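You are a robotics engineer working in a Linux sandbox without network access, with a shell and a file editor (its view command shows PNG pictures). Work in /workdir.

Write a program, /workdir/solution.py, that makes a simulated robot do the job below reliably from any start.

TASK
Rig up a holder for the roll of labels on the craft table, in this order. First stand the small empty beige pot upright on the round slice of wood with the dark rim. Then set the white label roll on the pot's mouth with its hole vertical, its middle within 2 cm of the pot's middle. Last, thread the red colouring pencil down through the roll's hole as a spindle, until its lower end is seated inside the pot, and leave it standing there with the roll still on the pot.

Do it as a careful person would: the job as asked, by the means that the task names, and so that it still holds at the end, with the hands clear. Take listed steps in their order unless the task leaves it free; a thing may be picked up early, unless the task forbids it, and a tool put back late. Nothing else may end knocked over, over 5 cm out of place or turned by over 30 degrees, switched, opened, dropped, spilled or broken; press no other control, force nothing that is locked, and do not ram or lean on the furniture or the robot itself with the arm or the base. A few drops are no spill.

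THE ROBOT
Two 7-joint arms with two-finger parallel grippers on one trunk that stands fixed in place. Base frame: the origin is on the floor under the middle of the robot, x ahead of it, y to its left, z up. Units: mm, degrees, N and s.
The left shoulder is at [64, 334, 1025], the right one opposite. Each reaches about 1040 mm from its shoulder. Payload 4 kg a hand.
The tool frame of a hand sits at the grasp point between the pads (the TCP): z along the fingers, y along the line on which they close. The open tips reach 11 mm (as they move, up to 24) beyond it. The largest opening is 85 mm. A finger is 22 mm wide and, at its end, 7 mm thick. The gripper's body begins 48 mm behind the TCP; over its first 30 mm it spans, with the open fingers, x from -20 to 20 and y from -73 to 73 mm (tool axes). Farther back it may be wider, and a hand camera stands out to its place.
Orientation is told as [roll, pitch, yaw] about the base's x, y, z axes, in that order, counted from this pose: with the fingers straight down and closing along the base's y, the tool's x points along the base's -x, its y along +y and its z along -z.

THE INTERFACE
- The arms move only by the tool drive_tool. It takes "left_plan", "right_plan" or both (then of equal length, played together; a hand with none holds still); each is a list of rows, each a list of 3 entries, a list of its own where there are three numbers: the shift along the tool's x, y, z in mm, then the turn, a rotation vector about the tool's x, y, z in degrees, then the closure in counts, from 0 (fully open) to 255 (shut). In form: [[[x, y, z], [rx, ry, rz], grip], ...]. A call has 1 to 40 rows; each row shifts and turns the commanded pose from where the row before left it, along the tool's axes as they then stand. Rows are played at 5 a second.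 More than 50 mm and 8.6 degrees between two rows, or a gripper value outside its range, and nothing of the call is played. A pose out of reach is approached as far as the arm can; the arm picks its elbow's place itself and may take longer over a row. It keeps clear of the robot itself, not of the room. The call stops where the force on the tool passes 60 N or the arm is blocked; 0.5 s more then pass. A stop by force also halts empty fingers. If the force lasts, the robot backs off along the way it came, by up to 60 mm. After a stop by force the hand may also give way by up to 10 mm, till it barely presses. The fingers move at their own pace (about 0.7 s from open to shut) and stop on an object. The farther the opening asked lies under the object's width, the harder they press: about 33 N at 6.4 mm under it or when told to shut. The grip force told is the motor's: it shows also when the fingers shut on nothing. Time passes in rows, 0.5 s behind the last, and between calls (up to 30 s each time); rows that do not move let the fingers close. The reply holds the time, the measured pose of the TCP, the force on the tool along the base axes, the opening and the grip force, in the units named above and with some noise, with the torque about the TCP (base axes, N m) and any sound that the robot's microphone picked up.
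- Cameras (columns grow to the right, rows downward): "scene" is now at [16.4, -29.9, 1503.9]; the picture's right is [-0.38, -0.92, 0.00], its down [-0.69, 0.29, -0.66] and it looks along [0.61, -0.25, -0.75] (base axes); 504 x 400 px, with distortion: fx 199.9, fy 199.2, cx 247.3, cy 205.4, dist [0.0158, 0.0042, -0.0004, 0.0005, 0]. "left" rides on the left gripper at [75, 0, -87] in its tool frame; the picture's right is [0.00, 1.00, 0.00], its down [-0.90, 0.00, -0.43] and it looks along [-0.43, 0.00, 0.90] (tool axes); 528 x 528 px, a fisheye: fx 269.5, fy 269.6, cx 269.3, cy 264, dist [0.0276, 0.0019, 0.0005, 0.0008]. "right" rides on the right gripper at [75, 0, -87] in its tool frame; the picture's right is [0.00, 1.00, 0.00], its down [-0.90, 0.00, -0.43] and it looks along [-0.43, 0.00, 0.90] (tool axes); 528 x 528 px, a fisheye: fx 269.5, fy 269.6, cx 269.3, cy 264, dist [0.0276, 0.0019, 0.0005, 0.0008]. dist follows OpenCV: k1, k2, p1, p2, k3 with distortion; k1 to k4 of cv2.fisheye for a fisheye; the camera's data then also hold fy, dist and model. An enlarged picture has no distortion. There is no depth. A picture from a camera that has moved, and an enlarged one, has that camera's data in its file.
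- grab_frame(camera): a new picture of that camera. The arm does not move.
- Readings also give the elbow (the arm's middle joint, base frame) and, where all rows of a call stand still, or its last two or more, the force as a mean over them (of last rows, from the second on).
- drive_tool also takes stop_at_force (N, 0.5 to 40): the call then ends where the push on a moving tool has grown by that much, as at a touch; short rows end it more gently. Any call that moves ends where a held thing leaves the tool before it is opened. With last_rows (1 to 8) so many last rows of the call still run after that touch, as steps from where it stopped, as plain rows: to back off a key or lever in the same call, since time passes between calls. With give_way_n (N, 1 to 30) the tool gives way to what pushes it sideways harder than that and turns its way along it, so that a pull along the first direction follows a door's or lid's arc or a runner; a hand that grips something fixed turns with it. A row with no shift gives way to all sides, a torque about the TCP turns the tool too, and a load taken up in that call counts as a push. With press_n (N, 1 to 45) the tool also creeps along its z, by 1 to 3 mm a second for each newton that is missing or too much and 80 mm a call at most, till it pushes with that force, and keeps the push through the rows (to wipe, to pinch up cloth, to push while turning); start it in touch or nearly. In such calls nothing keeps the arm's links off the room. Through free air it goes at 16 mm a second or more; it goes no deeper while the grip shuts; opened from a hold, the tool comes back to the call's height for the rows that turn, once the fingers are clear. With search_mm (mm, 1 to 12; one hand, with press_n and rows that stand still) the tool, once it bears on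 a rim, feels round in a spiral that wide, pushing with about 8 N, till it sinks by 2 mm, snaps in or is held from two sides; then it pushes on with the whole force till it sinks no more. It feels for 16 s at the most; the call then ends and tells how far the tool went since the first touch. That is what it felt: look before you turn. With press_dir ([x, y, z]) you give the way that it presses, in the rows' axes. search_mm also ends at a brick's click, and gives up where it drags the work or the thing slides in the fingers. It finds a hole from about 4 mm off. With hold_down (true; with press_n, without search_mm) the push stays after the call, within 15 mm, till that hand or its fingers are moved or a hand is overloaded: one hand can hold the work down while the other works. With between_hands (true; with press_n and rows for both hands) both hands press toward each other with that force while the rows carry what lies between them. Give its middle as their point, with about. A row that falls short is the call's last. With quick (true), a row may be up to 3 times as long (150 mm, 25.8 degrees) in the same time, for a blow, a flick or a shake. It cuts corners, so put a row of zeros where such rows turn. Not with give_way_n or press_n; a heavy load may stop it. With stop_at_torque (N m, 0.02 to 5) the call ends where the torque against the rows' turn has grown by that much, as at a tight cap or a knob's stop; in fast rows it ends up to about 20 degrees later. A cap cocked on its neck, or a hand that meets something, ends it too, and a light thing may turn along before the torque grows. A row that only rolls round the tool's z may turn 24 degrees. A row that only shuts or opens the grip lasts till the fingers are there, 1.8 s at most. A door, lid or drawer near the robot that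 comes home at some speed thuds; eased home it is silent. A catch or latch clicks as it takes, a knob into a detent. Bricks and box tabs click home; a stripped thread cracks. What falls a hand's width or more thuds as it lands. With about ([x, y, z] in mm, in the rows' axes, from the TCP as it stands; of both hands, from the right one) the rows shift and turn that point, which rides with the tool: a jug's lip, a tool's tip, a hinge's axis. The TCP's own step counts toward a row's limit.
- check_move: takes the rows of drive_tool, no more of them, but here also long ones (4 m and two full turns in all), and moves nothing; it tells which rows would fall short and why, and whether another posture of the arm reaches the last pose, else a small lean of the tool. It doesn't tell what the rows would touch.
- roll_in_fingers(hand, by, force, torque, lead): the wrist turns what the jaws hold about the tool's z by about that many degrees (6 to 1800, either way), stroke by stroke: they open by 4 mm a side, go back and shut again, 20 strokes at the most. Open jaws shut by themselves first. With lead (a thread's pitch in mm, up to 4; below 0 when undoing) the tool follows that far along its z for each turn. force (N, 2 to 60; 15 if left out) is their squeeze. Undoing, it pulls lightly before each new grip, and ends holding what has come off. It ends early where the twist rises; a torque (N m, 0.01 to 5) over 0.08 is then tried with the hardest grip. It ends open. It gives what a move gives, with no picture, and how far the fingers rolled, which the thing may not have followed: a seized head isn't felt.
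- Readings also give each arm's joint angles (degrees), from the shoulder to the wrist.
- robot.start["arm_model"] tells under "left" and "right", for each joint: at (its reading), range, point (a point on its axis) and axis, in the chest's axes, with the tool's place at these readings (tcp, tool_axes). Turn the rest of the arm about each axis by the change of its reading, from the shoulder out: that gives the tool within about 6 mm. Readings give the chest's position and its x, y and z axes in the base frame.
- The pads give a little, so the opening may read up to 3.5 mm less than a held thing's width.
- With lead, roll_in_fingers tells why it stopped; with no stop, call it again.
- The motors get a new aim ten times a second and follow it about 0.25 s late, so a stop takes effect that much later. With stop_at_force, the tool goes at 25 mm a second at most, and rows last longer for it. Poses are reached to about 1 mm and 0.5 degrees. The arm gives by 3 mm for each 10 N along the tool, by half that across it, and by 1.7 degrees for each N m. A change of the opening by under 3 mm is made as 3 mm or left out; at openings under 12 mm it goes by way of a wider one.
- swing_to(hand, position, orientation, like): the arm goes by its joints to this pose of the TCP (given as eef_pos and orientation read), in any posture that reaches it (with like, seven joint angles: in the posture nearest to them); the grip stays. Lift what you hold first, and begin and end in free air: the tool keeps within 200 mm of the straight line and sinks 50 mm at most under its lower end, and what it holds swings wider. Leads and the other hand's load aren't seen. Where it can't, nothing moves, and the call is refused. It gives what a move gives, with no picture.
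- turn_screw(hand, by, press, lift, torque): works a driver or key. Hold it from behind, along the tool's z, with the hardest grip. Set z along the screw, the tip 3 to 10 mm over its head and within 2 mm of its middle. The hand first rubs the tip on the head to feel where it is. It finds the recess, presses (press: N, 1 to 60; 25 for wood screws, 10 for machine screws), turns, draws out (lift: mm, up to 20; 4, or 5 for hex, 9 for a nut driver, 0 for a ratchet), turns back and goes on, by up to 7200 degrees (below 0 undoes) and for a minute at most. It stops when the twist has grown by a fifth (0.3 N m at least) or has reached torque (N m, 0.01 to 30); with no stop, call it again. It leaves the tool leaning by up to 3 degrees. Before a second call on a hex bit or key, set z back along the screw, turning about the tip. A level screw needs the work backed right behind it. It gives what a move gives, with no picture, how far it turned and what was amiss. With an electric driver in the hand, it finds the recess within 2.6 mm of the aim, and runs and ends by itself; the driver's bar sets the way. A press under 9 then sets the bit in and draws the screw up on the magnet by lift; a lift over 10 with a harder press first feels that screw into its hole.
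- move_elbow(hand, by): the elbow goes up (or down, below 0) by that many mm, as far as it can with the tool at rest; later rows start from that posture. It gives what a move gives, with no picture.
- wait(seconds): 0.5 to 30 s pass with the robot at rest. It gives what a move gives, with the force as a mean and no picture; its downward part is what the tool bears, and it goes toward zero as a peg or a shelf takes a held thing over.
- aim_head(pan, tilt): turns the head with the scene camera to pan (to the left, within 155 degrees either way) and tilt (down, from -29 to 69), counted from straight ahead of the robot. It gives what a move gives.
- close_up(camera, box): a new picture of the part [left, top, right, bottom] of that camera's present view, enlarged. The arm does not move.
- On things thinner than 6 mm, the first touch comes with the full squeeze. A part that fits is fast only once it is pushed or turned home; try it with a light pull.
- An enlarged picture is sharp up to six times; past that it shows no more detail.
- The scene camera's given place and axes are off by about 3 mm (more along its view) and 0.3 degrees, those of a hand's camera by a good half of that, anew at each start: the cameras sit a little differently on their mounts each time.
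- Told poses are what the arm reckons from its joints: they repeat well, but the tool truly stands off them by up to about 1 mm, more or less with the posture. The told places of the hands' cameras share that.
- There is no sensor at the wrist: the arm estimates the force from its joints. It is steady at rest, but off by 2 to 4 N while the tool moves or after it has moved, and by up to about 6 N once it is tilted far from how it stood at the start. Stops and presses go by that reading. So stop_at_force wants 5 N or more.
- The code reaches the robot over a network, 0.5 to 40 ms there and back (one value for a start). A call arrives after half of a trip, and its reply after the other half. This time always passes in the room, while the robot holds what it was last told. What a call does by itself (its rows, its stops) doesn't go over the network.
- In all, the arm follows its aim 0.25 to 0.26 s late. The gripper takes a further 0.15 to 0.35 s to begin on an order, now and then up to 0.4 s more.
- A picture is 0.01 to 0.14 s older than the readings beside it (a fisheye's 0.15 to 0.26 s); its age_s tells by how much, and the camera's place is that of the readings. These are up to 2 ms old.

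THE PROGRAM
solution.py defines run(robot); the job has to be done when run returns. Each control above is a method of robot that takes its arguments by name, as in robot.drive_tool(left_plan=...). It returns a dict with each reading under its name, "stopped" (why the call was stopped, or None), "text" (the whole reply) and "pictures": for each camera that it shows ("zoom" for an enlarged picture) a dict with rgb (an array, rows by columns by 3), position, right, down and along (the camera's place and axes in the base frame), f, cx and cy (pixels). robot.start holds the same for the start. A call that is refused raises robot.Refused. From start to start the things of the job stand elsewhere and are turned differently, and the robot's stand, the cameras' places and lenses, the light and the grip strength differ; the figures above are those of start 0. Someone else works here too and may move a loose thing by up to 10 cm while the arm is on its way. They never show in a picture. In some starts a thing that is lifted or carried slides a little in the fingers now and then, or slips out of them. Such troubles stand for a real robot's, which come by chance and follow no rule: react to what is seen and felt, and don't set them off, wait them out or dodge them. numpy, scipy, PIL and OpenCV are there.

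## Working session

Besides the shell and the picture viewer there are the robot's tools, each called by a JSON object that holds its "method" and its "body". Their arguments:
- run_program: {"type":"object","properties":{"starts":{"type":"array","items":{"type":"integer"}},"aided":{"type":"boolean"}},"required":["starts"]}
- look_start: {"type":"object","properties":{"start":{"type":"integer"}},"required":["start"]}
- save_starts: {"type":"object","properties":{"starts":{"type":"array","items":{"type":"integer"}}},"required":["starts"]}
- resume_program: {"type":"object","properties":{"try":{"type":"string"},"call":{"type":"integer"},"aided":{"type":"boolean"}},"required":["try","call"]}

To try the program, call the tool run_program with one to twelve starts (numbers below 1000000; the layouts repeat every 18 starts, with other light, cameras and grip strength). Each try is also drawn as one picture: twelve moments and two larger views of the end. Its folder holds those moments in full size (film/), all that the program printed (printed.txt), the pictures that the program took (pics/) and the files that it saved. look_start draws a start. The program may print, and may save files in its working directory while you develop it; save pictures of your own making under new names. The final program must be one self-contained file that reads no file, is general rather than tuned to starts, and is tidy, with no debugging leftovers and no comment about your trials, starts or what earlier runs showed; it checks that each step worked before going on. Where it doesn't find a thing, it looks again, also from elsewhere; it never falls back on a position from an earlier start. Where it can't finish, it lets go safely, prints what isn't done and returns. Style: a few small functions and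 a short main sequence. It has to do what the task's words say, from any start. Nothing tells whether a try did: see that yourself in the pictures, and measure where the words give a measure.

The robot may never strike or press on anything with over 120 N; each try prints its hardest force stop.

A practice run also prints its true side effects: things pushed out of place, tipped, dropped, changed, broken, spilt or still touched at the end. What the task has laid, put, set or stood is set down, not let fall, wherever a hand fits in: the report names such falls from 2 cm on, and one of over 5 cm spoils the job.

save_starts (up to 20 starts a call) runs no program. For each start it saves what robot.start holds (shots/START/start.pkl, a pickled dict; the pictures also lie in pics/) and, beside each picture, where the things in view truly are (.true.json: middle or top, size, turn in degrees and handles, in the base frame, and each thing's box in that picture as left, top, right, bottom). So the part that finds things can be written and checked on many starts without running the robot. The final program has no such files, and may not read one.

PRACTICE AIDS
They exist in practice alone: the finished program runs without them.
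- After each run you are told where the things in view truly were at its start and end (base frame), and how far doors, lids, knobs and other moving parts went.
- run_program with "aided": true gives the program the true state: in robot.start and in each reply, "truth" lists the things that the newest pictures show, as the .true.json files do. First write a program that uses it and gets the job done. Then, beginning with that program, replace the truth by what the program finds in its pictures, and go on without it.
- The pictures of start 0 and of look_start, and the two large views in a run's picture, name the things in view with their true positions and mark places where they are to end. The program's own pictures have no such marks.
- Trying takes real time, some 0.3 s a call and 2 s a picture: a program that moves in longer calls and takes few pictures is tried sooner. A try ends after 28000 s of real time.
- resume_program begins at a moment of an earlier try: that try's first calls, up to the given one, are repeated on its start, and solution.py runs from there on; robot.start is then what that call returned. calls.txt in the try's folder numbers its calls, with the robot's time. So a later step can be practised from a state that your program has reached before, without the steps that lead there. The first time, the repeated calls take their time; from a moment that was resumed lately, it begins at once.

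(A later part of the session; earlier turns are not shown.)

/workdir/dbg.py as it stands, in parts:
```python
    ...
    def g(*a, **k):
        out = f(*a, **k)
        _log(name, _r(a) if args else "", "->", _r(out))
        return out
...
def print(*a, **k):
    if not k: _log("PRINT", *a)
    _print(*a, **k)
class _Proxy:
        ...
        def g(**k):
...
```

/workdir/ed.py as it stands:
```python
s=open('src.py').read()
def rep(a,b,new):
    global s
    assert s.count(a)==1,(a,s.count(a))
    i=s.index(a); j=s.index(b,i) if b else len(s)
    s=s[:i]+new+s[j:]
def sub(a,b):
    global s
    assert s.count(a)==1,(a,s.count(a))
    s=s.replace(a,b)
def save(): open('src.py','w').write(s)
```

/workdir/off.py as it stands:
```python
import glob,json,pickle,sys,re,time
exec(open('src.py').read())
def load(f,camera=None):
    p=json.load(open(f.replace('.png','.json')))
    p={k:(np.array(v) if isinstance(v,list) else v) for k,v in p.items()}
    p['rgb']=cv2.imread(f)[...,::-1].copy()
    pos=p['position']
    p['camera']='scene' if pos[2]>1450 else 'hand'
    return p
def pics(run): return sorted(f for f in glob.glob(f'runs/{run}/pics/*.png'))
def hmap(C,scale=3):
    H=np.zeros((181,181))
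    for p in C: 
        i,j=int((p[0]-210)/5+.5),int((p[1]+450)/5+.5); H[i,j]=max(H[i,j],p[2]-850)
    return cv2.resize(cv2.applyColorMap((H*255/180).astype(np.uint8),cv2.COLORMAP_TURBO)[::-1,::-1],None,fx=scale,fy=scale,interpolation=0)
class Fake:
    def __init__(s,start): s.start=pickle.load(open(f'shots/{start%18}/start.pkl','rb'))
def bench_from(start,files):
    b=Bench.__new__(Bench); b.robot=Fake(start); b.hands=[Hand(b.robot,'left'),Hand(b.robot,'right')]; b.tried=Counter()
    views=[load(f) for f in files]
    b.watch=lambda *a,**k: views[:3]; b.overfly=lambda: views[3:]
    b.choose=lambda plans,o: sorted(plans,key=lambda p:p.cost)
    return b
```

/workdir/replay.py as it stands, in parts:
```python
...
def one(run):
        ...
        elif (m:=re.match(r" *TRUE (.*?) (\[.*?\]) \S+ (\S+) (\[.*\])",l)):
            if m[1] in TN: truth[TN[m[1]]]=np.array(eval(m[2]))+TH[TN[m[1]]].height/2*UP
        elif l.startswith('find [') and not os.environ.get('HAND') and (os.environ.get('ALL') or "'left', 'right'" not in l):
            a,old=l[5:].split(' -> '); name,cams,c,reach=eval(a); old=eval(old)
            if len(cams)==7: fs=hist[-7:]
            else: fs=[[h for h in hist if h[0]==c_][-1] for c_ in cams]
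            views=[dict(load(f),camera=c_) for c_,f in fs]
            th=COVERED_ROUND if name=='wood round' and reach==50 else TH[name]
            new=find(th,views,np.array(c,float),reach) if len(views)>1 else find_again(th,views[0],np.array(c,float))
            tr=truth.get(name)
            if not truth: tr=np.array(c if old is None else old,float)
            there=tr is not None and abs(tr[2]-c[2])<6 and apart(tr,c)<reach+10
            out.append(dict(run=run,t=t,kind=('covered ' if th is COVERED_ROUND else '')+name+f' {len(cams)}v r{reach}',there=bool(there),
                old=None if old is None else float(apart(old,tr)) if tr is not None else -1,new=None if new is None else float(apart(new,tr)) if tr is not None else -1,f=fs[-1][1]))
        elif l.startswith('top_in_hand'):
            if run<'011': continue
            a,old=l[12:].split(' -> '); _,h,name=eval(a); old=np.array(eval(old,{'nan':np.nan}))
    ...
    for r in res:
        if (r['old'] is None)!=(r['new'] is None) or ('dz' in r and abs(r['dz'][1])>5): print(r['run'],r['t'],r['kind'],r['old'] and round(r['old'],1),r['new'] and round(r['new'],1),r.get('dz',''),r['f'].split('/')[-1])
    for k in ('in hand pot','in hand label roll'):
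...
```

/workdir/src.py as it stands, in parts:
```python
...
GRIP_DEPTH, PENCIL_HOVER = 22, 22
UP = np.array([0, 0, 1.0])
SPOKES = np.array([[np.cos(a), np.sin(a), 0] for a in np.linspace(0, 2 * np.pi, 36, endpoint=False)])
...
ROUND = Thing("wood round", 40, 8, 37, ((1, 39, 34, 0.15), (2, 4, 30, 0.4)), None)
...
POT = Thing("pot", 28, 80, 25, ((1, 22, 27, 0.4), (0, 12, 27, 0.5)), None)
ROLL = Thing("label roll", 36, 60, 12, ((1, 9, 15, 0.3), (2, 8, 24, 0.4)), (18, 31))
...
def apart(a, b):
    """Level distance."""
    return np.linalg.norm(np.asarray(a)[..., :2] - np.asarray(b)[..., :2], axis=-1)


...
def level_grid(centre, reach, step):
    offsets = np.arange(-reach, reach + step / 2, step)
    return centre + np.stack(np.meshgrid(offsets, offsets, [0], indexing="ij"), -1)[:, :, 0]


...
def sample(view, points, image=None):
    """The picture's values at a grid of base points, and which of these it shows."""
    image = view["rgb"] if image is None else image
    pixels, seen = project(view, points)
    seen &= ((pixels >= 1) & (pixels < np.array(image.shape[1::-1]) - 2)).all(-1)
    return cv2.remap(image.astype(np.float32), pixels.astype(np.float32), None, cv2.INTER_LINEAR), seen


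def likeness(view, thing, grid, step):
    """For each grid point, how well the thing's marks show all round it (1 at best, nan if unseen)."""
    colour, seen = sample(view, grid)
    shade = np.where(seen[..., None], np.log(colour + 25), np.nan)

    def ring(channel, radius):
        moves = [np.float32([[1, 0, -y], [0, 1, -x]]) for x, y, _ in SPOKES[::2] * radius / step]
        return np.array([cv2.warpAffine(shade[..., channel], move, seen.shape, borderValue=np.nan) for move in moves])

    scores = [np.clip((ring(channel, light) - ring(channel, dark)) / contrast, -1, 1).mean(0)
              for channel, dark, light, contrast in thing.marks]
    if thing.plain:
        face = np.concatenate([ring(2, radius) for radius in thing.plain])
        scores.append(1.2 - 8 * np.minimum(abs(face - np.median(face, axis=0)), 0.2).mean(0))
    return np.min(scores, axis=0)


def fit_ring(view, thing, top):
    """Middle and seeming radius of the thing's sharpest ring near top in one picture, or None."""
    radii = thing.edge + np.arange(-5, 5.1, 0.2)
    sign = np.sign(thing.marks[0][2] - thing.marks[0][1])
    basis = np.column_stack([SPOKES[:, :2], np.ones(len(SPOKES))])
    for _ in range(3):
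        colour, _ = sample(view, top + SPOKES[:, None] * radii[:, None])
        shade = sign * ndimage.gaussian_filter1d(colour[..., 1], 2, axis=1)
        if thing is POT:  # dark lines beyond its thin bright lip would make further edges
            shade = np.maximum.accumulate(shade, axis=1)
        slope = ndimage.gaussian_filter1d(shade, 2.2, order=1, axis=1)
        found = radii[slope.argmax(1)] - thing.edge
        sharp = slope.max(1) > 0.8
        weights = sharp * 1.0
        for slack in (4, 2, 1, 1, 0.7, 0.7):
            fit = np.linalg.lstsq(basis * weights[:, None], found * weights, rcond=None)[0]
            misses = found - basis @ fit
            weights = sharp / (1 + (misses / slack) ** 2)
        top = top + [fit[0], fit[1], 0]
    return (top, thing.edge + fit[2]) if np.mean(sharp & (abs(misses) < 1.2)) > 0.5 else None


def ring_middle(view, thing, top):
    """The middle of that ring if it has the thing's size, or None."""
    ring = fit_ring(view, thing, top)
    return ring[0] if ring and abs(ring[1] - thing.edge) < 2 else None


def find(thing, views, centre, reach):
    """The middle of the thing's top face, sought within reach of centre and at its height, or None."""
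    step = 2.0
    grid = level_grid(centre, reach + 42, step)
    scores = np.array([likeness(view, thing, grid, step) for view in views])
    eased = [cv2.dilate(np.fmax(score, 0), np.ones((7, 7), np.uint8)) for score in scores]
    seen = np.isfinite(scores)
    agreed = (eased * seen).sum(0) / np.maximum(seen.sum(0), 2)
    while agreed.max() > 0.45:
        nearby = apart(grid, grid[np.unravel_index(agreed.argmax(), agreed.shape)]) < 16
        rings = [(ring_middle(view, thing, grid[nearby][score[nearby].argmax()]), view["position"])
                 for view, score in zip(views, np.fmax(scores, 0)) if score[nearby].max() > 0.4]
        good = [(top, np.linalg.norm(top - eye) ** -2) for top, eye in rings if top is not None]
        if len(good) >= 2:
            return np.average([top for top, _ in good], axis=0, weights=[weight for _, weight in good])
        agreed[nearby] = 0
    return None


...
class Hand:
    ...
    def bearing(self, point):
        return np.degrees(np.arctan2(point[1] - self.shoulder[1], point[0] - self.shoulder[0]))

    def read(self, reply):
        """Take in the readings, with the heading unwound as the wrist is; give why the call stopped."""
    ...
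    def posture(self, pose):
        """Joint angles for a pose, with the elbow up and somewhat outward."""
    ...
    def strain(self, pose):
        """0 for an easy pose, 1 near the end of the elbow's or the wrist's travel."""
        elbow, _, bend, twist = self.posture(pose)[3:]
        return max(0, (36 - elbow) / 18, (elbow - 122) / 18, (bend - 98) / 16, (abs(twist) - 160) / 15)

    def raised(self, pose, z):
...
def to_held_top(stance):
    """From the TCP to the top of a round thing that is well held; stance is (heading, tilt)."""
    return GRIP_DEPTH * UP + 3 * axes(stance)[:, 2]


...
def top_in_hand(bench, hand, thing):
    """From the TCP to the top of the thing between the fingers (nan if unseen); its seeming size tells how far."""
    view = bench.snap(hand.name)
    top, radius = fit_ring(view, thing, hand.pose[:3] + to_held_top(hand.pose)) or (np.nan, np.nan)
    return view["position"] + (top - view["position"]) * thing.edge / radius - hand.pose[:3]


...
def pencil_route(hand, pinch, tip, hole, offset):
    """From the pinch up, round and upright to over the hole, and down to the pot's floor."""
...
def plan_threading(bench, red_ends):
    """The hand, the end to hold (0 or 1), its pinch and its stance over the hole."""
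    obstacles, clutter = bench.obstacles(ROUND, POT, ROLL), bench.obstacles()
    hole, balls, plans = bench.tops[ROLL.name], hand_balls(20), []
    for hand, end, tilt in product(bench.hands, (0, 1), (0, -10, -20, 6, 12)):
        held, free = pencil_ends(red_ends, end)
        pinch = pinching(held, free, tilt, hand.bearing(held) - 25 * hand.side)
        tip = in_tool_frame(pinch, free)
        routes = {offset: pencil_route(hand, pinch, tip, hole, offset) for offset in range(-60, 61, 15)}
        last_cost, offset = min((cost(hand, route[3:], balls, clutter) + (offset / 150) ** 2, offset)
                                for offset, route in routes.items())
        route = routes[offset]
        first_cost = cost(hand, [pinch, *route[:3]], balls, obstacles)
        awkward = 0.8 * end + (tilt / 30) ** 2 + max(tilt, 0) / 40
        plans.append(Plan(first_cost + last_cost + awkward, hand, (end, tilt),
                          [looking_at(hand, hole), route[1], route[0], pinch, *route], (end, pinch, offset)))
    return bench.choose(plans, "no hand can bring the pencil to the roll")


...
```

View /workdir/pics/a.png

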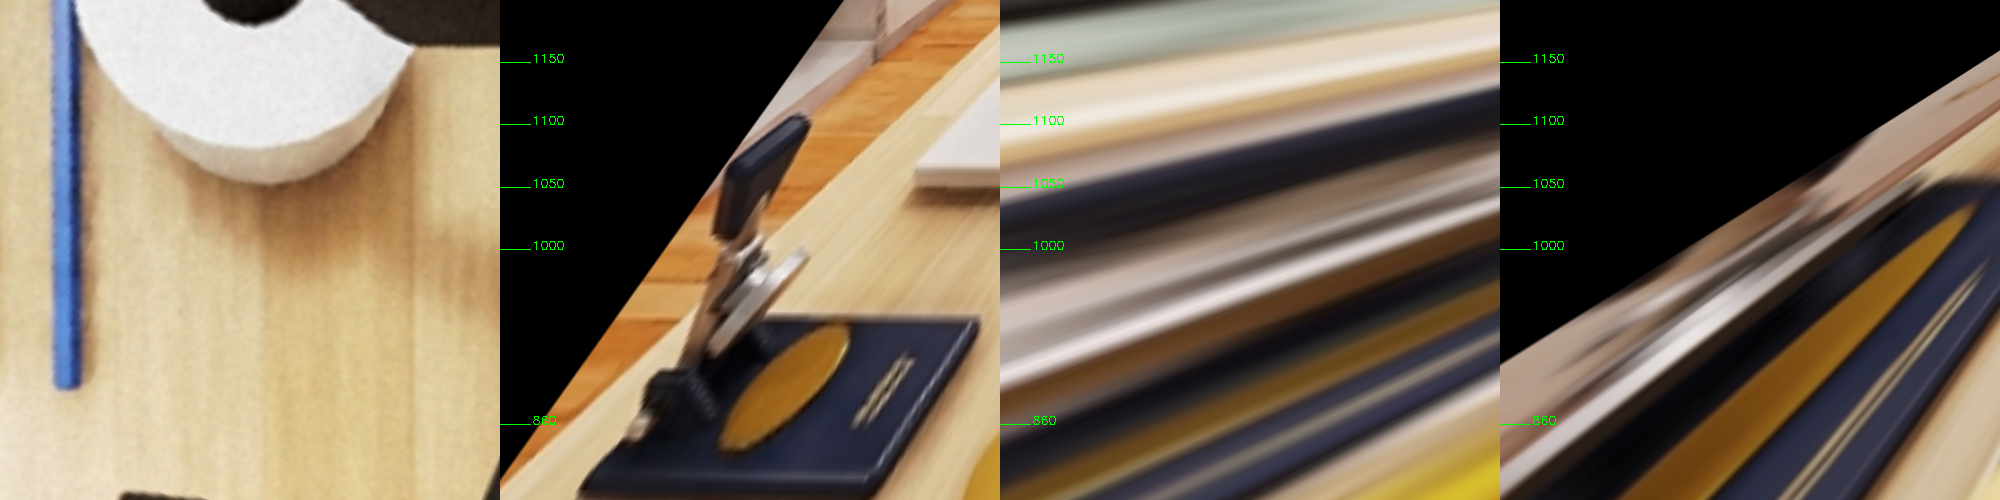

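```bash
cd /workdir && cat > elb.py <<'E'
import re,glob,sys,numpy as np
out=[]
for f in sorted(sum([glob.glob(f'runs/{p}/log.txt') for p in sys.argv[1:]],[])):
    rows={}
    for l in open(f):
        m=re.match(r"\[ *([\d.]+)\] #(\d+) (drive_tool|swing_to) (.) (\[.*?\]) (\[.*?\]) q (\[.*?\])",l)
        if m:
            s=1 if m[4]=='l' else -1; q=np.radians(eval(m[7])); az=-s*q[0]
            e=np.array([64,334*s,1025])+420.8*np.array([np.sin(q[1])*np.cos(az),np.sin(q[1])*np.sin(az),np.cos(q[1])])
            d=np.linalg.norm(np.maximum(np.abs([e[0]-415,e[1]*s-490])-[25,80],0).tolist()+[max(e[2]-1105,0)])
            p=eval(m[5]); o=eval(m[6]); from scipy.spatial.transform import Rotation as R
            a=R.from_euler('xyz',o,degrees=True).as_matrix()*[-1,1,-1]; hd=np.degrees(np.arctan2(a[0,1],-a[1,1])); tl=np.degrees(np.arctan2(a[2,0],-a[2,2]))
            off=(hd-np.degrees(np.arctan2(p[1]-334*s,p[0]-64))+180)%360-180
            r=(round(d),f.split('/')[1],m[1],m[4],e.round().astype(int).tolist(),np.round(p).astype(int).tolist(),'outward',round(off*s),'tilt',round(tl),eval(m[7]))
            k=(m[4],int(float(m[1])//45)); rows[k]=min(rows.get(k,r),r)
    out+=rows.values()
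for r in sorted(out)[:int(__import__('os').environ.get('N',22))]: print(*r)
E
python elb.py '01[012]*'; grep -h "plan_stacking" runs/01[12]_*/log.txt | sed 's/.*->//' | tr '\n' ' ' | sed "s/\.[0-9]//g; s/'//g" | cut -c1-2500
```

```text
57 012_start21 244.4 l [409, 533, 1162] [663, -9, 1184] outward -47 tilt 86 [-30, 71, -92, 80, 1, 26, 73]
103 011_start16 72.5 r [462, -327, 1162] [959, -122, 919] outward 0 tilt 50 [1, 71, -46, 39, 65, 34, -28]
106 011_start4 74.0 r [470, -313, 1134] [976, -66, 920] outward 0 tilt 60 [3, 75, -48, 41, 88, 24, -46]
106 012_start23 70.3 r [464, -320, 1155] [938, -75, 919] outward 0 tilt 50 [2, 72, -53, 43, 76, 35, -33]
109 011_start14 73.5 r [466, -313, 1148] [972, -124, 920] outward 0 tilt 50 [3, 73, -45, 31, 59, 36, -21]
112 010_start4 79.1 r [464, -313, 1155] [976, -65, 978] outward 0 tilt 60 [3, 72, -53, 38, 80, 28, -36]
112 010_start5 77.1 r [464, -313, 1155] [938, -72, 920] outward 0 tilt 50 [3, 72, -52, 42, 73, 35, -32]
114 011_start5 74.4 r [461, -313, 1162] [939, -73, 921] outward 0 tilt 50 [3, 71, -52, 42, 73, 35, -32]
114 012_start22 65.2 r [451, -334, 1189] [946, -73, 974] outward 0 tilt 60 [0, 67, -48, 51, 88, 25, -52]
124 010_start12 250.1 l [412, 454, 1229] [678, 252, 891] outward -158 tilt -10 [-19, 61, -69, 70, 64, 77, 120]
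124 012_start30 277.6 l [412, 454, 1229] [676, 251, 890] outward -157 tilt -10 [-19, 61, -68, 71, 64, 76, 120]
128 010_start2 120.9 l [464, 292, 1148] [657, -160, 900] outward -45 tilt 40 [6, 73, -70, 52, 40, 52, 39]
128 010_start9 71.9 r [451, -314, 1189] [904, -102, 920] outward 0 tilt 40 [3, 67, -46, 40, 56, 45, -22]
128 012_start27 70.9 r [451, -314, 1189] [904, -100, 921] outward 0 tilt 40 [3, 67, -47, 40, 57, 45, -22]
141 012_start20 111.0 l [452, 293, 1183] [654, -152, 956] outward -45 tilt 40 [6, 68, -71, 51, 38, 57, 38]
142 010_start2 70.5 r [439, -321, 1216] [804, 16, 920] outward -15 tilt 40 [2, 63, -52, 57, 50, 38, -6]
143 011_start4 90.6 r [397, -462, 1248] [820, -218, 928] outward 0 tilt 60 [-21, 58, -52, 94, 137, 36, -106]
144 011_start18 74.8 r [415, -396, 1248] [872, -226, 920] outward 0 tilt 40 [-10, 58, -42, 60, 57, 36, -33]
145 011_start17 158.6 r [367, -523, 1248] [434, -24, 900] outward -44 tilt 50 [-32, 58, -71, 121, 39, 11, 33]
147 012_start20 69.0 r [435, -321, 1223] [803, 17, 921] outward -14 tilt 40 [2, 62, -48, 58, 46, 36, -5]
147 012_start28 211.0 r [438, -314, 1216] [886, -47, 920] outward 0 tilt 50 [3, 63, -41, 57, 73, 27, -44]
149 010_start4 91.8 r [396, -455, 1254] [821, -217, 927] outward 1 tilt 60 [-20, 57, -51, 94, 138, 35, -108]
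 [right, [[15, 40], [26, 40]]]  [left, [[-25, 60], [-31, 60]]]  [left, [[-42, 20], [-31, 20]]]  [right, [[29, 40], [12, 40]]]  [right, [[53, 30], [12, 30]]]  [right, [[12, 50], [26, 50]]]  [left, [[-46, 40], [-27, 40]]]  [right, [[31, 40], [26, 40]]]  [right, [[29, 40], [22, 40]]]  [left, [[-4, 40], [-33, 40]]]  [left, [[-46, 40], [-33, 40]]]  [right, [[13, 50], [21, 50]]]  [right, [[31, 40], [21, 40]]]  [right, [[16, 40], [16, 40]]]  [right, [[84, 50], [16, 50]]]  [right, [[7, 40], [11, 40]]]  [right, [[34, 20], [11, 20]]]  [right, [[87, 30], [11, 30]]]  [right, [[16, 60], [8, 60]]]  [right, [[17, 30], [8, 30]]]  [right, [[16, 50], [17, 50]]]  [right, [[73, 20], [17, 20]]]  [left, [[-18, 50], [-30, 50]]]  [left, [[-64, 40], [-30, 40]]]  [right, [[7, 30], [19, 30]]]  [left, [[-52, 40], [-38, 40]]]  [right, [[50, 40], [19, 40]]]  [left, [[-27, 30], [-38, 30]]]  [left, [[-22, 50], [-32, 50]]]  [left, [[-85, 40], [-32, 40]]]  [left, [[-43, 40], [-29, 40]]]  [right, [[6, 40], [27, 40]]]  [left, [[-5, 40], [-29, 40]]]  [right, [[45, 40], [26, 40]]]  [right, [[40, 40], [29, 40]]]  [left, [[-84, 40], [-29, 40]]]  [right, [[21, 40], [29, 40]]]  [left, [[-40, 30], [-29, 30]]]  [right, [[23, 40], [25, 40]]]  [left, [[-24, 50], [-31, 50]]]  [right, [[42, 30], [25, 30]]]  [right, [[16, 60], [8, 60]]]  [right, [[18, 30], [8, 30]]]  [right, [[16, 50], [17, 50]]]  [right, [[73, 20], [17, 20]]]  [left, [[-55, 40], [-40, 40]]]  [left, [[-18, 50], [-30, 50]]]  [left, [[-64, 40], [-30, 40]]]  [left, [[-51, 40], [-38, 40]]]  [right, [[-5, 30], [19, 30]]]  [right, [[50, 40], [19, 40]]]  [left, [[-11, 30], [-38, 30]]]  [left, [[-22, 50], [-32, 50]]]  [left, [[-85, 40], [-32, 40]]]  [right, [[15, 40], [19, 40]]]  [left, [[-48, 40], [-38, 40]]]  [right, [[14, 40], [26, 40]]]  [left, [[-24, 50],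 [-31, 50]]]  [right, [[19, 50], [26, 50]]]  [left, [[-27, 20], [-31, 20]]]  [right, [[-24, 20], [26, 20]]]  [right, [[29, 40], [12, 40]]]  [right, [[67, 40], [11, 40]]]  [right, [[49, 30], [11, 30]]]  [left, [[-42, 50], [-33, 50]]]  [left, [[-52, 40], [-27, 40]]]  [right, [[18, 30], [34, 30]]]  [right, [[44, 40], [34, 40]]] 
```

```bash
cd /workdir && cat > t_fp.py <<'E'
exec(open('off.py').read())
import os,pickle
from multiprocessing import Pool
TH={t.name:t for t in (ROUND,POT,ROLL)}
def stats(view,thing,top):
    r=ring_middle(view,thing,top)
    if r is None: return None
    ch,d,l,c=thing.marks[0]
    col=np.log(sample(view,r+np.array([d,l])[:,None,None]*SPOKES)[0][...,ch]+25)
    return (*r[:2],np.median(col[1]-col[0])/c)
def one(run):
    files=[f for f in pics(run) if '/000_' not in f]; hist=[]; out=[]; rng=np.random.default_rng(1)
    for line in open(f'runs/{run}/log.txt'):
        m=re.match(r"\[ *([\d.]+)\] (.*)",line)
        if not m: continue
        l=m[2]
        if re.match(r"#\d+ (grab_frame|close_up)",l): hist.append((re.search(r"'camera': '(\w+)'",l)[1],files[len(hist)]))
        elif l.startswith('find ['):
            a,old=l[5:].split(' -> '); name,cams,c,reach=eval(a); old=eval(old)
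            if len(cams)>1 or old is None: continue
            f=[h for h in hist if h[0]==cams[0]][-1][1]; v=dict(load(f),camera=cams[0]); v['rgb']=v['rgb'].astype(np.float32); old=np.array(old)
            s=stats(v,TH[name],old)
            if s: out.append((name,True,s[2],f))
            for _ in range(60):
                a=rng.uniform(0,6.28); p=old+rng.uniform(15,80)*np.array([np.cos(a),np.sin(a),0])
                s=stats(v,TH[name],p)
                if s and apart(s[:2],old)>4: out.append((name,False,s[2],f))
    return out
res=sum(Pool(2).map(one,[r for r in os.listdir('runs') if r[:3] in('010','011','012')]),[])
for n in TH:
    for t in (True,False):
        x=sorted(r[2] for r in res if r[0]==n and r[1]==t); print(n,t,len(x),np.round(x[:8] if t else x[-8:],2))
E
time python t_fp.py
```

```text
wood round True 76 [0.87 1.85 2.   2.39 2.49 2.59 2.68 2.78]
wood round False 3 [0.32 3.5  4.03]
pot True 149 [0.83 0.83 0.84 0.92 0.93 0.94 0.94 0.98]
pot False 13 [0.43 0.5  0.5  0.53 0.62 0.64 0.78 0.84]
label roll True 186 [1.44 1.69 1.73 1.84 1.84 1.85 1.93 1.95]
label roll False 131 [1.9  1.98 2.04 2.26 2.36 2.7  2.71 2.79]
real	0m22.384s
user	0m42.172s
sys	0m0.431s
```

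```bash
cd /workdir && python - <<'E'
s=open('t_fp.py').read()
s=s.replace("return (*r[:2],np.median(col[1]-col[0])/c)","return (*r[:2],np.median(col[1]-col[0])/c,fit_ring(view,thing,top)[1]-thing.edge)")
s=s.replace("out.append((name,False,s[2],f))","out.append((name,False,s[2],f,apart(s[:2],old),s[3],s[:2],old[2]))").replace("out.append((name,True,s[2],f))","out.append((name,True,s[2],f,0,s[3]))")
s+="""
for n in TH: print(n,'true radius err',np.percentile([r[5] for r in res if r[0]==n and r[1]],[0,2,50,98,100]).round(1))
F=sorted([r for r in res if not r[1] and r[2]>0.6],key=lambda r:-r[2]); print(len(F))
ims=[]
for r in F[:40]:
    v=load(r[3]); im=cv2.resize(sample(v,level_grid(np.array([*r[6],r[7]]),45,.5))[0].astype(np.uint8),(180,180)); cv2.circle(im,(90,90),int(2*(TH[r[0]].edge+r[5])),(0,255,0)); cv2.putText(im,f"{r[2]:.1f} d{r[4]:.0f} r{r[5]:.1f}",(2,12),0,.45,(0,0,255)); ims.append(im)
while len(ims)%8: ims.append(ims[0]*0)
cv2.imwrite('pics/a.png',np.vstack([np.hstack(ims[i:i+8]) for i in range(0,len(ims),8)])[...,::-1])
"""
open('t_fp.py','w').write(s)
E
python t_fp.py | tail -4
```

```text
wood round true radius err [-0.9 -0.9 -0.3  0.4  0.6]
pot true radius err [-1.1 -0.8 -0.2  0.4  0.8]
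label roll true radius err [-1.  -0.7 -0.4 -0.   0.1]
44
```

View /workdir/pics/a.png

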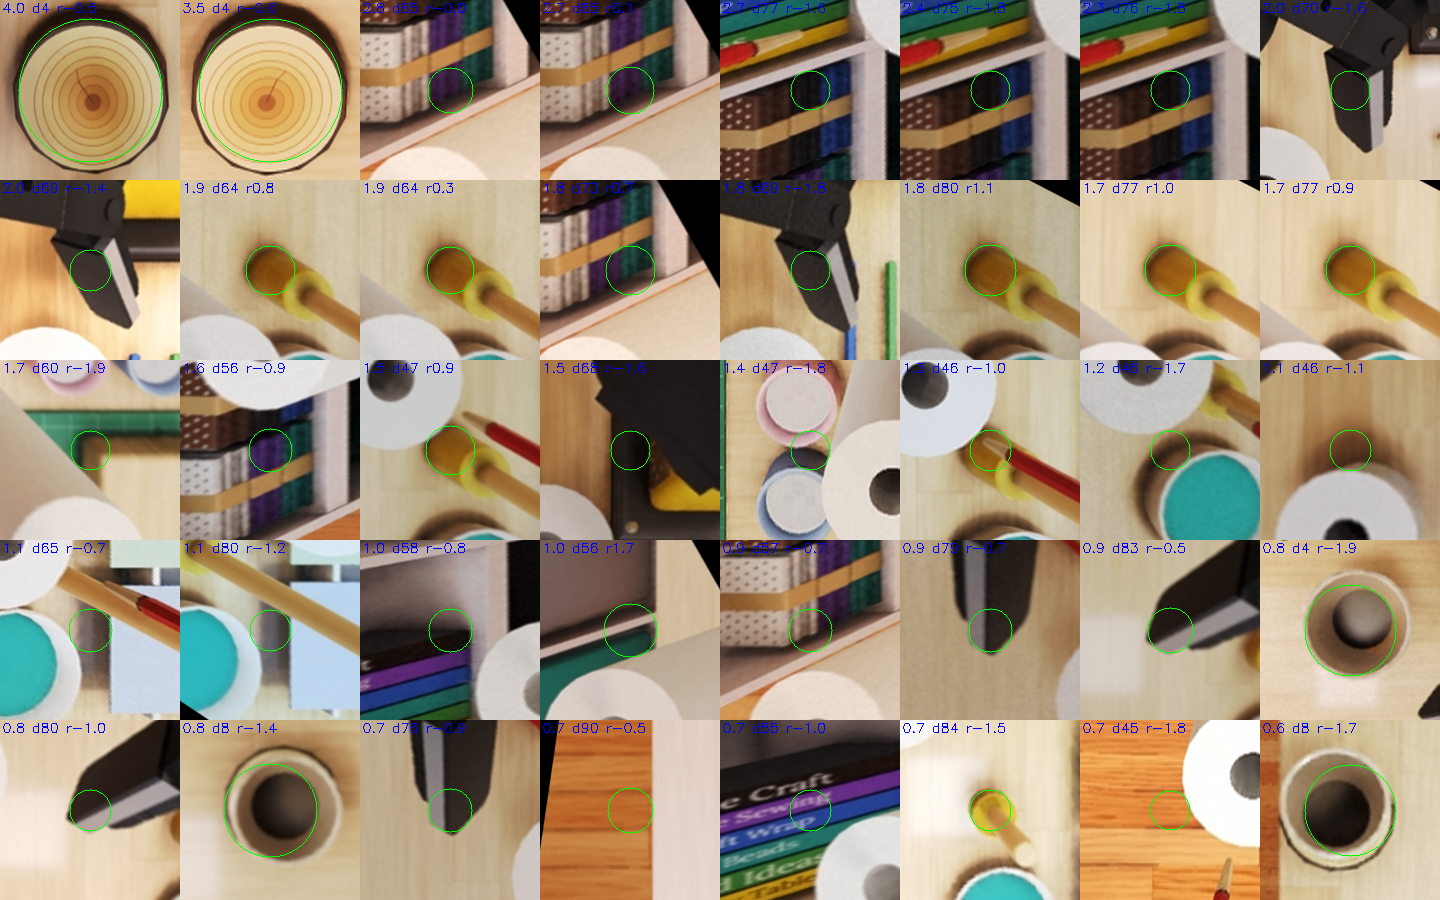

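```bash
cd /workdir && python - <<'E'
exec(open('ed.py').read())
rep("def likeness(view","def fit_ring",'''def likeness(thing, ring):
    """How well the thing's marks show all round (1 at best); ring(channel, radius) gives the shades there."""
    scores = [np.clip((ring(channel, light) - ring(channel, dark)) / contrast, -1, 1).mean(0)
              for channel, dark, light, contrast in thing.marks]
    if thing.plain:
        face = np.concatenate([ring(2, radius) for radius in thing.plain])
        scores.append(1.2 - 8 * np.minimum(abs(face - np.median(face, axis=0)), 0.2).mean(0))
    return np.min(scores, axis=0)


def likeness_map(view, thing, grid, step):
    """The likeness at each grid point (nan if unseen)."""
    colour, seen = sample(view, grid)
    shade = np.where(seen[..., None], np.log(colour + 25), np.nan)

    def ring(channel, radius):
        moves = [np.float32([[1, 0, -y], [0, 1, -x]]) for x, y, _ in SPOKES[::2] * radius / step]
        return np.array([cv2.warpAffine(shade[..., channel], move, seen.shape, borderValue=np.nan) for move in moves])

    return likeness(thing, ring)


''')
sub("scores = np.array([likeness(view,","scores = np.array([likeness_map(view,")
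sub('''    """Middle and seeming radius of the thing's sharpest ring near top in one picture, or None."""''',
    '''    """Middle and seeming radius of the thing's sharpest ring near top in one picture (nan if there is none)."""''')
sub("""    return (top, thing.edge + fit[2]) if np.mean(sharp & (abs(misses) < 1.2)) > 0.5 else None""",
    """    return (top, thing.edge + fit[2]) if np.mean(sharp & (abs(misses) < 1.2)) > 0.5 else (np.nan, np.nan)""")
sub("to_held_top(hand.pose)) or (np.nan, np.nan)","to_held_top(hand.pose))")
rep("def ring_middle","def find(thing",'''def ring_middle(view, thing, near):
    """The middle of that ring if it has the thing's size and marks, or None."""
    top, seeming = fit_ring(view, thing, near)

    def ring(channel, radius):
        return np.log(sample(view, top + radius * SPOKES[None])[0][0, :, channel] + 25)

    return top if abs(seeming - thing.edge) < 1.5 and likeness(thing, ring) > LEAST else None


''')
s=s.replace("UP = np.array","LEAST=-9\nUP = np.array")
save()
s=open('t_fp.py').read()
a=s.index("    ch,d,l,c="); b=s.index("def one")
s=s[:a]+"""    def ring(channel, radius): return np.log(sample(view, r + radius * SPOKES[None])[0][0, :, channel] + 25)
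    return (*r[:2],likeness(thing,ring),fit_ring(view,thing,top)[1]-thing.edge)
"""+s[b:]
s=s.replace("r[2]>0.6]","r[2]>0.1]")
open('t_fp.py','w').write(s)
E
python t_fp.py
```

```text
wood round True 76 [0.43 0.6  0.67 0.71 0.72 0.73 0.74 0.75]
wood round False 2 [0.67 0.72]
pot True 149 [0.41 0.46 0.57 0.59 0.6  0.65 0.67 0.68]
pot False 6 [-0.11  0.3   0.33  0.49  0.49  0.57]
label roll True 186 [0.39 0.43 0.54 0.62 0.75 0.83 0.88 0.91]
label roll False 99 [0.34 0.37 0.44 0.44 0.45 0.45 0.51 0.51]
wood round true radius err [-0.9 -0.9 -0.3  0.4  0.6]
pot true radius err [-1.1 -0.8 -0.2  0.4  0.8]
label roll true radius err [-1.  -0.7 -0.4 -0.   0.1]
46
```

```bash
cd /workdir && python - <<'E'
exec(open('ed.py').read())
s=s.replace("LEAST=-9\n","").replace("> LEAST else","> 0.35 else")
sub('''        """0 for an easy pose, 1 near the end of the elbow's or the wrist's travel."""
        elbow, _, bend, twist = self.posture(pose)[3:]
        return max(0, (36 - elbow) / 18, (elbow - 122) / 18, (bend - 98) / 16, (abs(twist) - 160) / 15)
''','''        """0 for an easy pose, 1 near a joint's end or where fingers that point inward drop the elbow outward."""
        elbow, _, bend, twist = self.posture(pose)[3:]
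        inward = np.sin(np.radians(pose[4])) * np.sin(np.radians(self.bearing(pose) - pose[3])) * self.side
        return max(0, (36 - elbow) / 18, (elbow - 122) / 18, (bend - 98) / 16, (abs(twist) - 160) / 15,
                   (inward - 0.35) / 0.25)
''')
sub("""        routes = {offset: pencil_route(hand, pinch, tip, hole, offset) for offset in range(-60, 61, 15)}
""","""        routes = {offset: pencil_route(hand, pinch, tip, hole, offset) for offset in hand.side * np.arange(0, 61, 15)}
""")
save()
E
awk 'length>120{print FILENAME": "FNR": "length}' src.py
sed -i "s/new=find(th,views,np.array(c,float),reach) if/new=find(th,views,np.array(c,float),reach) if/; s/or ('dz' in r and abs(r\['dz'\]\[1\])>5)/or ('dz' in r and abs(r['dz'][1])>8)/" replay.py
time ALL=1 python replay.py src.py $(ls runs | grep "^01[01]") | grep -v "None [0-9]"; ALL=1 python replay.py src.py $(ls runs | grep "^012") | grep -v "r12 None [0-9]"
```

```text
covered wood round 3v r50        old  54/ 55 mean 2.2 max  5.4 false 0/0 | new  53/ 55 mean 2.1 max  4.8 false 0/0
covered wood round 7v r50        old   8/  8 mean 1.6 max  3.6 false 0/25 | new   8/  8 mean 1.5 max  3.6 false 0/25
in hand label roll               old 101/101 mean 2.6 max  6.0 false 0/0 | new 101/101 mean 2.6 max  6.2 false 0/0
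in hand pot                      old  76/ 76 mean 3.3 max  8.7 false 0/0 | new  76/ 76 mean 2.5 max  7.5 false 0/0
label roll 1v r14                old  43/ 52 mean 3.7 max 10.4 false 0/0 | new  44/ 52 mean 3.8 max 10.4 false 0/0
label roll 1v r20                old  64/ 64 mean 1.7 max  3.2 false 0/1 | new  64/ 64 mean 1.7 max  3.2 false 0/1
label roll 3v r450               old  55/ 56 mean 2.2 max  6.6 false 0/21 | new  53/ 56 mean 2.4 max  6.7 false 0/21
label roll 7v r450               old  53/ 53 mean 1.3 max  4.8 false 0/51 | new  53/ 53 mean 1.3 max  4.3 false 0/51
pot 1v r12                       old  21/ 31 mean 2.4 max  6.0 false 0/0 | new  25/ 31 mean 2.3 max  6.0 false 0/0
pot 1v r20                       old  68/ 71 mean 1.8 max  3.6 false 0/4 | new  71/ 71 mean 1.8 max  3.5 false 0/4
pot 3v r450                      old  20/ 20 mean 4.3 max  9.4 false 0/0 | new  19/ 20 mean 4.5 max  9.3 false 0/0
pot 7v r450                      old  31/ 31 mean 2.7 max  5.2 false 0/20 | new  31/ 31 mean 2.5 max  5.2 false 0/20
wood round 1v r12                old  20/ 38 mean 4.4 max  9.0 false 0/0 | new  25/ 38 mean 4.0 max  9.0 false 0/0
wood round 1v r20                old  25/ 25 mean 1.8 max  2.9 false 0/0 | new  25/ 25 mean 1.8 max  2.9 false 0/0
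wood round 3v r450               old   0/  1 mean 0.0 max  0.0 false 0/0 | new   0/  1 mean 0.0 max  0.0 false 0/0
wood round 7v r450               old  25/ 25 mean 1.4 max  3.6 false 0/0 | new  25/ 25 mean 1.4 max  3.6 false 0/0
011_start17 95.5 label roll 3v r450 0.9 None  064_zoom.png
011_start17 95.5 pot 3v r450 3.2 None  064_zoom.png
011_start17 192.7 label roll 3v r450 1.0 None  132_zoom.png
011_start17 192.7 covered wood round 3v r50 5.4 None  132_zoom.png
in hand pot [ 1.30657895 -0.33947368] [3.27359192 2.28369962]
in hand label roll [-0.96435644 -0.96435644] [2.0399274  2.06386085]
covered wood round 3v r50        old  11/ 11 mean 0.0 max  0.0 false 0/0 | new  11/ 11 mean 0.1 max  0.5 false 0/0
covered wood round 7v r50        old   9/ 27 mean 0.0 max  0.0 false 0/0 | new   9/ 27 mean 0.2 max  0.7 false 0/0
in hand label roll               old  98/ 98 mean 0.0 max  0.0 false 0/0 | new  97/ 98 mean 0.2 max  0.5 false 0/0
in hand pot                      old  77/ 78 mean 0.0 max  0.0 false 0/0 | new  77/ 78 mean nan max  0.7 false 0/0
label roll 1v r14                old  31/ 36 mean 0.0 max  0.0 false 0/0 | new  31/ 36 mean 0.0 max  0.1 false 0/0
label roll 1v r20                old  48/ 51 mean 0.0 max  0.0 false 0/0 | new  48/ 51 mean 0.0 max  0.1 false 0/0
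label roll 3v r450               old  35/ 46 mean 0.0 max  0.0 false 0/0 | new  34/ 46 mean 0.2 max  2.3 false 0/0
label roll 7v r450               old  30/ 45 mean 0.0 max  0.0 false 0/0 | new  30/ 45 mean 0.1 max  0.3 false 0/0
pot 1v r12                       old  12/ 20 mean 0.0 max  0.0 false 0/0 | new  14/ 20 mean 0.2 max  1.2 false 0/0
pot 1v r20                       old  48/ 55 mean 0.0 max  0.0 false 0/0 | new  52/ 55 mean 0.2 max  4.5 false 0/0
pot 3v r450                      old  11/ 11 mean 0.0 max  0.0 false 0/0 | new  11/ 11 mean 0.5 max  3.2 false 0/0
pot 7v r450                      old  27/ 27 mean 0.0 max  0.0 false 0/0 | new  27/ 27 mean 0.3 max  1.6 false 0/0
wood round 1v r12                old  13/ 23 mean 0.0 max  0.0 false 0/0 | new  15/ 23 mean 0.1 max  1.0 false 0/0
wood round 1v r20                old  18/ 18 mean 0.0 max  0.0 false 0/0 | new  18/ 18 mean 0.0 max  0.1 false 0/0
wood round 7v r450               old  18/ 18 mean 0.0 max  0.0 false 0/0 | new  18/ 18 mean 0.0 max  0.1 false 0/0
012_start19 69.0 pot 1v r20 None 1.1  032_left.png
012_start19 176.7 pot 1v r20 None 4.5  102_left.png
012_start20 167.5 pot 1v r20 None 3.7  101_right.png
012_start25 60.4 pot 1v r20 None 0.7  034_left.png
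012_start26 287.6 label roll 3v r450 0.0 None  190_zoom.png
012_start28 137.6 in hand pot 0.0 None (0.0, nan) 072_left.png
012_start28 261.1 in hand label roll 0.0 None (0.0, nan) 150_left.png
012_start30 139.6 in hand pot None nan (nan, nan) 083_right.png
in hand pot [ 0.         -0.03947368] [0.         0.14874824]
in hand label roll [ 0.         -0.04226804] [0.         0.17982526]
real	3m53.619s
user	6m40.925s
sys	0m42.531s
```

```bash
cd /workdir && cat > t_a.py <<'E'
exec(open('off.py').read()); from picat import pics_at
old={}; exec(open('src_b012.py').read(),old)
def pics_before(run,last):
    fs=pics(run); i=[k for k,f in enumerate(fs) if f.endswith(last)][0]; return fs[i-2:i+1]
for run,last,th,c in (('011_start17','064_zoom.png',ROLL,(434,-23,920)),('011_start17','064_zoom.png',POT,(911,-76,944)),('011_start17','132_zoom.png',ROLL,(916,-76,1008)),('012_start26','190_zoom.png',ROLL,(757,-117,1008))):
    for f in pics_before(run,last):
        v=load(f); c=np.array(c,float); g=level_grid(c,56,2.0); sc=likeness_map(v,th,g,2.0)
        if not np.isfinite(sc).any(): print(f,th.name,'unseen'); continue
        pk=g[np.unravel_index(np.nanargmax(sc),sc.shape)]; a=fit_ring(v,th,pk); b=old['fit_ring'](v,th,pk)
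        lk=likeness(th,lambda ch,r: np.log(sample(v,a[0]+r*SPOKES[None])[0][0,:,ch]+25)) if np.isfinite(a[1]) else None
        print(f[-12:],th.name,np.nanmax(sc).round(2),pk[:2],'new',np.round(a[0],1),np.round(a[1],1),lk,'old',b and (b[0].round(1),b[1].round(1)))
E
python t_a.py
```

```text
062_zoom.png label roll 1.0 [430. -23.] new [432.7 -23.1 920. ] 11.3 1.0 old (array([432.7, -23.1, 920. ]), np.float64(11.3))
063_zoom.png label roll 1.0 [434. -21.] new [434.1 -21.  920. ] 10.5 1.0 old (array([434.1, -21. , 920. ]), np.float64(10.5))
064_zoom.png label roll 1.0 [434. -29.] new [435.  -27.1 920. ] 10.3 1.0 old (array([435. , -27.1, 920. ]), np.float64(10.2))
062_zoom.png pot 1.0 [917. -76.] new [916.7 -76.  944. ] 24.4 1.0 old (array([916.8, -76. , 944. ]), np.float64(24.4))
063_zoom.png pot 0.64 [917. -78.] new [914.8 -78.1 944. ] 22.4 0.6482227 old (array([914.9, -78.1, 944. ]), np.float64(22.5))
064_zoom.png pot 0.97 [913. -76.] new [912.8 -76.  944. ] 23.0 0.97695607 old (array([912.9, -76.2, 944. ]), np.float64(23.2))
130_zoom.png label roll 1.0 [914. -76.] new [ 914.8  -74.6 1008. ] 10.9 1.0 old (array([ 914.8,  -74.6, 1008. ]), np.float64(10.9))
131_zoom.png label roll 0.99 [914. -70.] new [ 914.   -70.8 1008. ] 9.9 0.9910257 old (array([ 914.2,  -71.1, 1008. ]), np.float64(9.9))
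132_zoom.png label roll 1.0 [916. -78.] new [ 916.3  -78.1 1008. ] 9.8 1.0 old (array([ 916.5,  -78. , 1008. ]), np.float64(9.8))
188_zoom.png label roll 1.0 [ 749. -117.] new [ 749.8 -117.3 1008. ] 11.0 0.96816105 old (array([ 749.8, -117.4, 1008. ]), np.float64(11.1))
189_zoom.png label roll 0.96 [ 755. -119.] new [ 755.1 -120.  1008. ] 10.4 0.94196415 old (array([ 755.1, -120.1, 1008. ]), np.float64(10.4))
190_zoom.png label roll 0.97 [ 757. -119.] new [ 756.1 -117.7 1008. ] 10.6 0.97353715 old (array([ 756.2, -117.5, 1008. ]), np.float64(10.5))
```

```bash
cd /workdir && python - <<'E'
exec(open('ed.py').read())
sub("""    top, seeming = fit_ring(view, thing, near)

""","""    top, seeming = fit_ring(view, thing, near)
    blur = 1 + np.linalg.norm(near - view["position"]) / 300

""")
sub("abs(seeming - thing.edge) < 1.5 and","abs(seeming - thing.edge) < blur and")
save()
E
(ALL=1 python replay.py src.py $(ls runs | grep "^01[01]") | grep -v "None [0-9]"; ALL=1 python replay.py src.py $(ls runs | grep "^012") | grep -v "r12 None [0-9]") | cut -c1-130
```

```text
covered wood round 3v r50        old  54/ 55 mean 2.2 max  5.4 false 0/0 | new  54/ 55 mean 2.1 max  5.3 false 0/0
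covered wood round 7v r50        old   8/  8 mean 1.6 max  3.6 false 0/25 | new   8/  8 mean 1.9 max  3.6 false 0/25
in hand label roll               old 101/101 mean 2.6 max  6.0 false 0/0 | new 101/101 mean 2.6 max  6.2 false 0/0
in hand pot                      old  76/ 76 mean 3.3 max  8.7 false 0/0 | new  76/ 76 mean 2.5 max  7.5 false 0/0
label roll 1v r14                old  43/ 52 mean 3.7 max 10.4 false 0/0 | new  44/ 52 mean 3.8 max 10.4 false 0/0
label roll 1v r20                old  64/ 64 mean 1.7 max  3.2 false 0/1 | new  64/ 64 mean 1.7 max  3.2 false 0/1
label roll 3v r450               old  55/ 56 mean 2.2 max  6.6 false 0/21 | new  56/ 56 mean 2.1 max  6.7 false 0/21
label roll 7v r450               old  53/ 53 mean 1.3 max  4.8 false 0/51 | new  53/ 53 mean 1.3 max  4.8 false 0/51
pot 1v r12                       old  21/ 31 mean 2.4 max  6.0 false 0/0 | new  25/ 31 mean 2.3 max  6.0 false 0/0
pot 1v r20                       old  68/ 71 mean 1.8 max  3.6 false 0/4 | new  71/ 71 mean 1.8 max  3.5 false 0/4
pot 3v r450                      old  20/ 20 mean 4.3 max  9.4 false 0/0 | new  20/ 20 mean 4.1 max  8.8 false 0/0
pot 7v r450                      old  31/ 31 mean 2.7 max  5.2 false 0/20 | new  31/ 31 mean 2.9 max  5.8 false 0/20
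wood round 1v r12                old  20/ 38 mean 4.4 max  9.0 false 0/0 | new  25/ 38 mean 4.0 max  9.0 false 0/0
wood round 1v r20                old  25/ 25 mean 1.8 max  2.9 false 0/0 | new  25/ 25 mean 1.8 max  2.9 false 0/0
wood round 3v r450               old   0/  1 mean 0.0 max  0.0 false 0/0 | new   0/  1 mean 0.0 max  0.0 false 0/0
wood round 7v r450               old  25/ 25 mean 1.4 max  3.6 false 0/0 | new  25/ 25 mean 1.4 max  3.6 false 0/0
in hand pot [ 1.30657895 -0.33947368] [3.27359192 2.28369962]
in hand label roll [-0.96435644 -0.96435644] [2.0399274  2.06386085]
covered wood round 3v r50        old  11/ 11 mean 0.0 max  0.0 false 0/0 | new  11/ 11 mean 0.1 max  0.1 false 0/0
covered wood round 7v r50        old   9/ 27 mean 0.0 max  0.0 false 0/0 | new   9/ 27 mean 1.0 max  5.3 false 0/0
in hand label roll               old  98/ 98 mean 0.0 max  0.0 false 0/0 | new  97/ 98 mean 0.2 max  0.5 false 0/0
in hand pot                      old  77/ 78 mean 0.0 max  0.0 false 0/0 | new  77/ 78 mean nan max  0.7 false 0/0
label roll 1v r14                old  31/ 36 mean 0.0 max  0.0 false 0/0 | new  31/ 36 mean 0.0 max  0.1 false 0/0
label roll 1v r20                old  48/ 51 mean 0.0 max  0.0 false 0/0 | new  48/ 51 mean 0.0 max  0.1 false 0/0
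label roll 3v r450               old  35/ 46 mean 0.0 max  0.0 false 0/0 | new  35/ 46 mean 0.1 max  0.1 false 0/0
label roll 7v r450               old  30/ 45 mean 0.0 max  0.0 false 0/0 | new  30/ 45 mean 0.0 max  0.1 false 0/0
pot 1v r12                       old  12/ 20 mean 0.0 max  0.0 false 0/0 | new  14/ 20 mean 0.2 max  1.2 false 0/0
pot 1v r20                       old  48/ 55 mean 0.0 max  0.0 false 0/0 | new  52/ 55 mean 0.2 max  4.5 false 0/0
pot 3v r450                      old  11/ 11 mean 0.0 max  0.0 false 0/0 | new  11/ 11 mean 0.0 max  0.1 false 0/0
pot 7v r450                      old  27/ 27 mean 0.0 max  0.0 false 0/0 | new  27/ 27 mean 0.1 max  0.5 false 0/0
wood round 1v r12                old  13/ 23 mean 0.0 max  0.0 false 0/0 | new  15/ 23 mean 0.1 max  1.0 false 0/0
wood round 1v r20                old  18/ 18 mean 0.0 max  0.0 false 0/0 | new  18/ 18 mean 0.0 max  0.1 false 0/0
wood round 7v r450               old  18/ 18 mean 0.0 max  0.0 false 0/0 | new  18/ 18 mean 0.0 max  0.1 false 0/0
012_start19 69.0 pot 1v r20 None 1.1  032_left.png
012_start19 176.7 pot 1v r20 None 4.5  102_left.png
012_start20 167.5 pot 1v r20 None 3.7  101_right.png
012_start25 60.4 pot 1v r20 None 0.7  034_left.png
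012_start28 137.6 in hand pot 0.0 None (0.0, nan) 072_left.png
012_start28 261.1 in hand label roll 0.0 None (0.0, nan) 150_left.png
012_start30 139.6 in hand pot None nan (nan, nan) 083_right.png
in hand pot [ 0.         -0.03947368] [0.         0.14874824]
in hand label roll [ 0.         -0.04226804] [0.         0.17982526]
```

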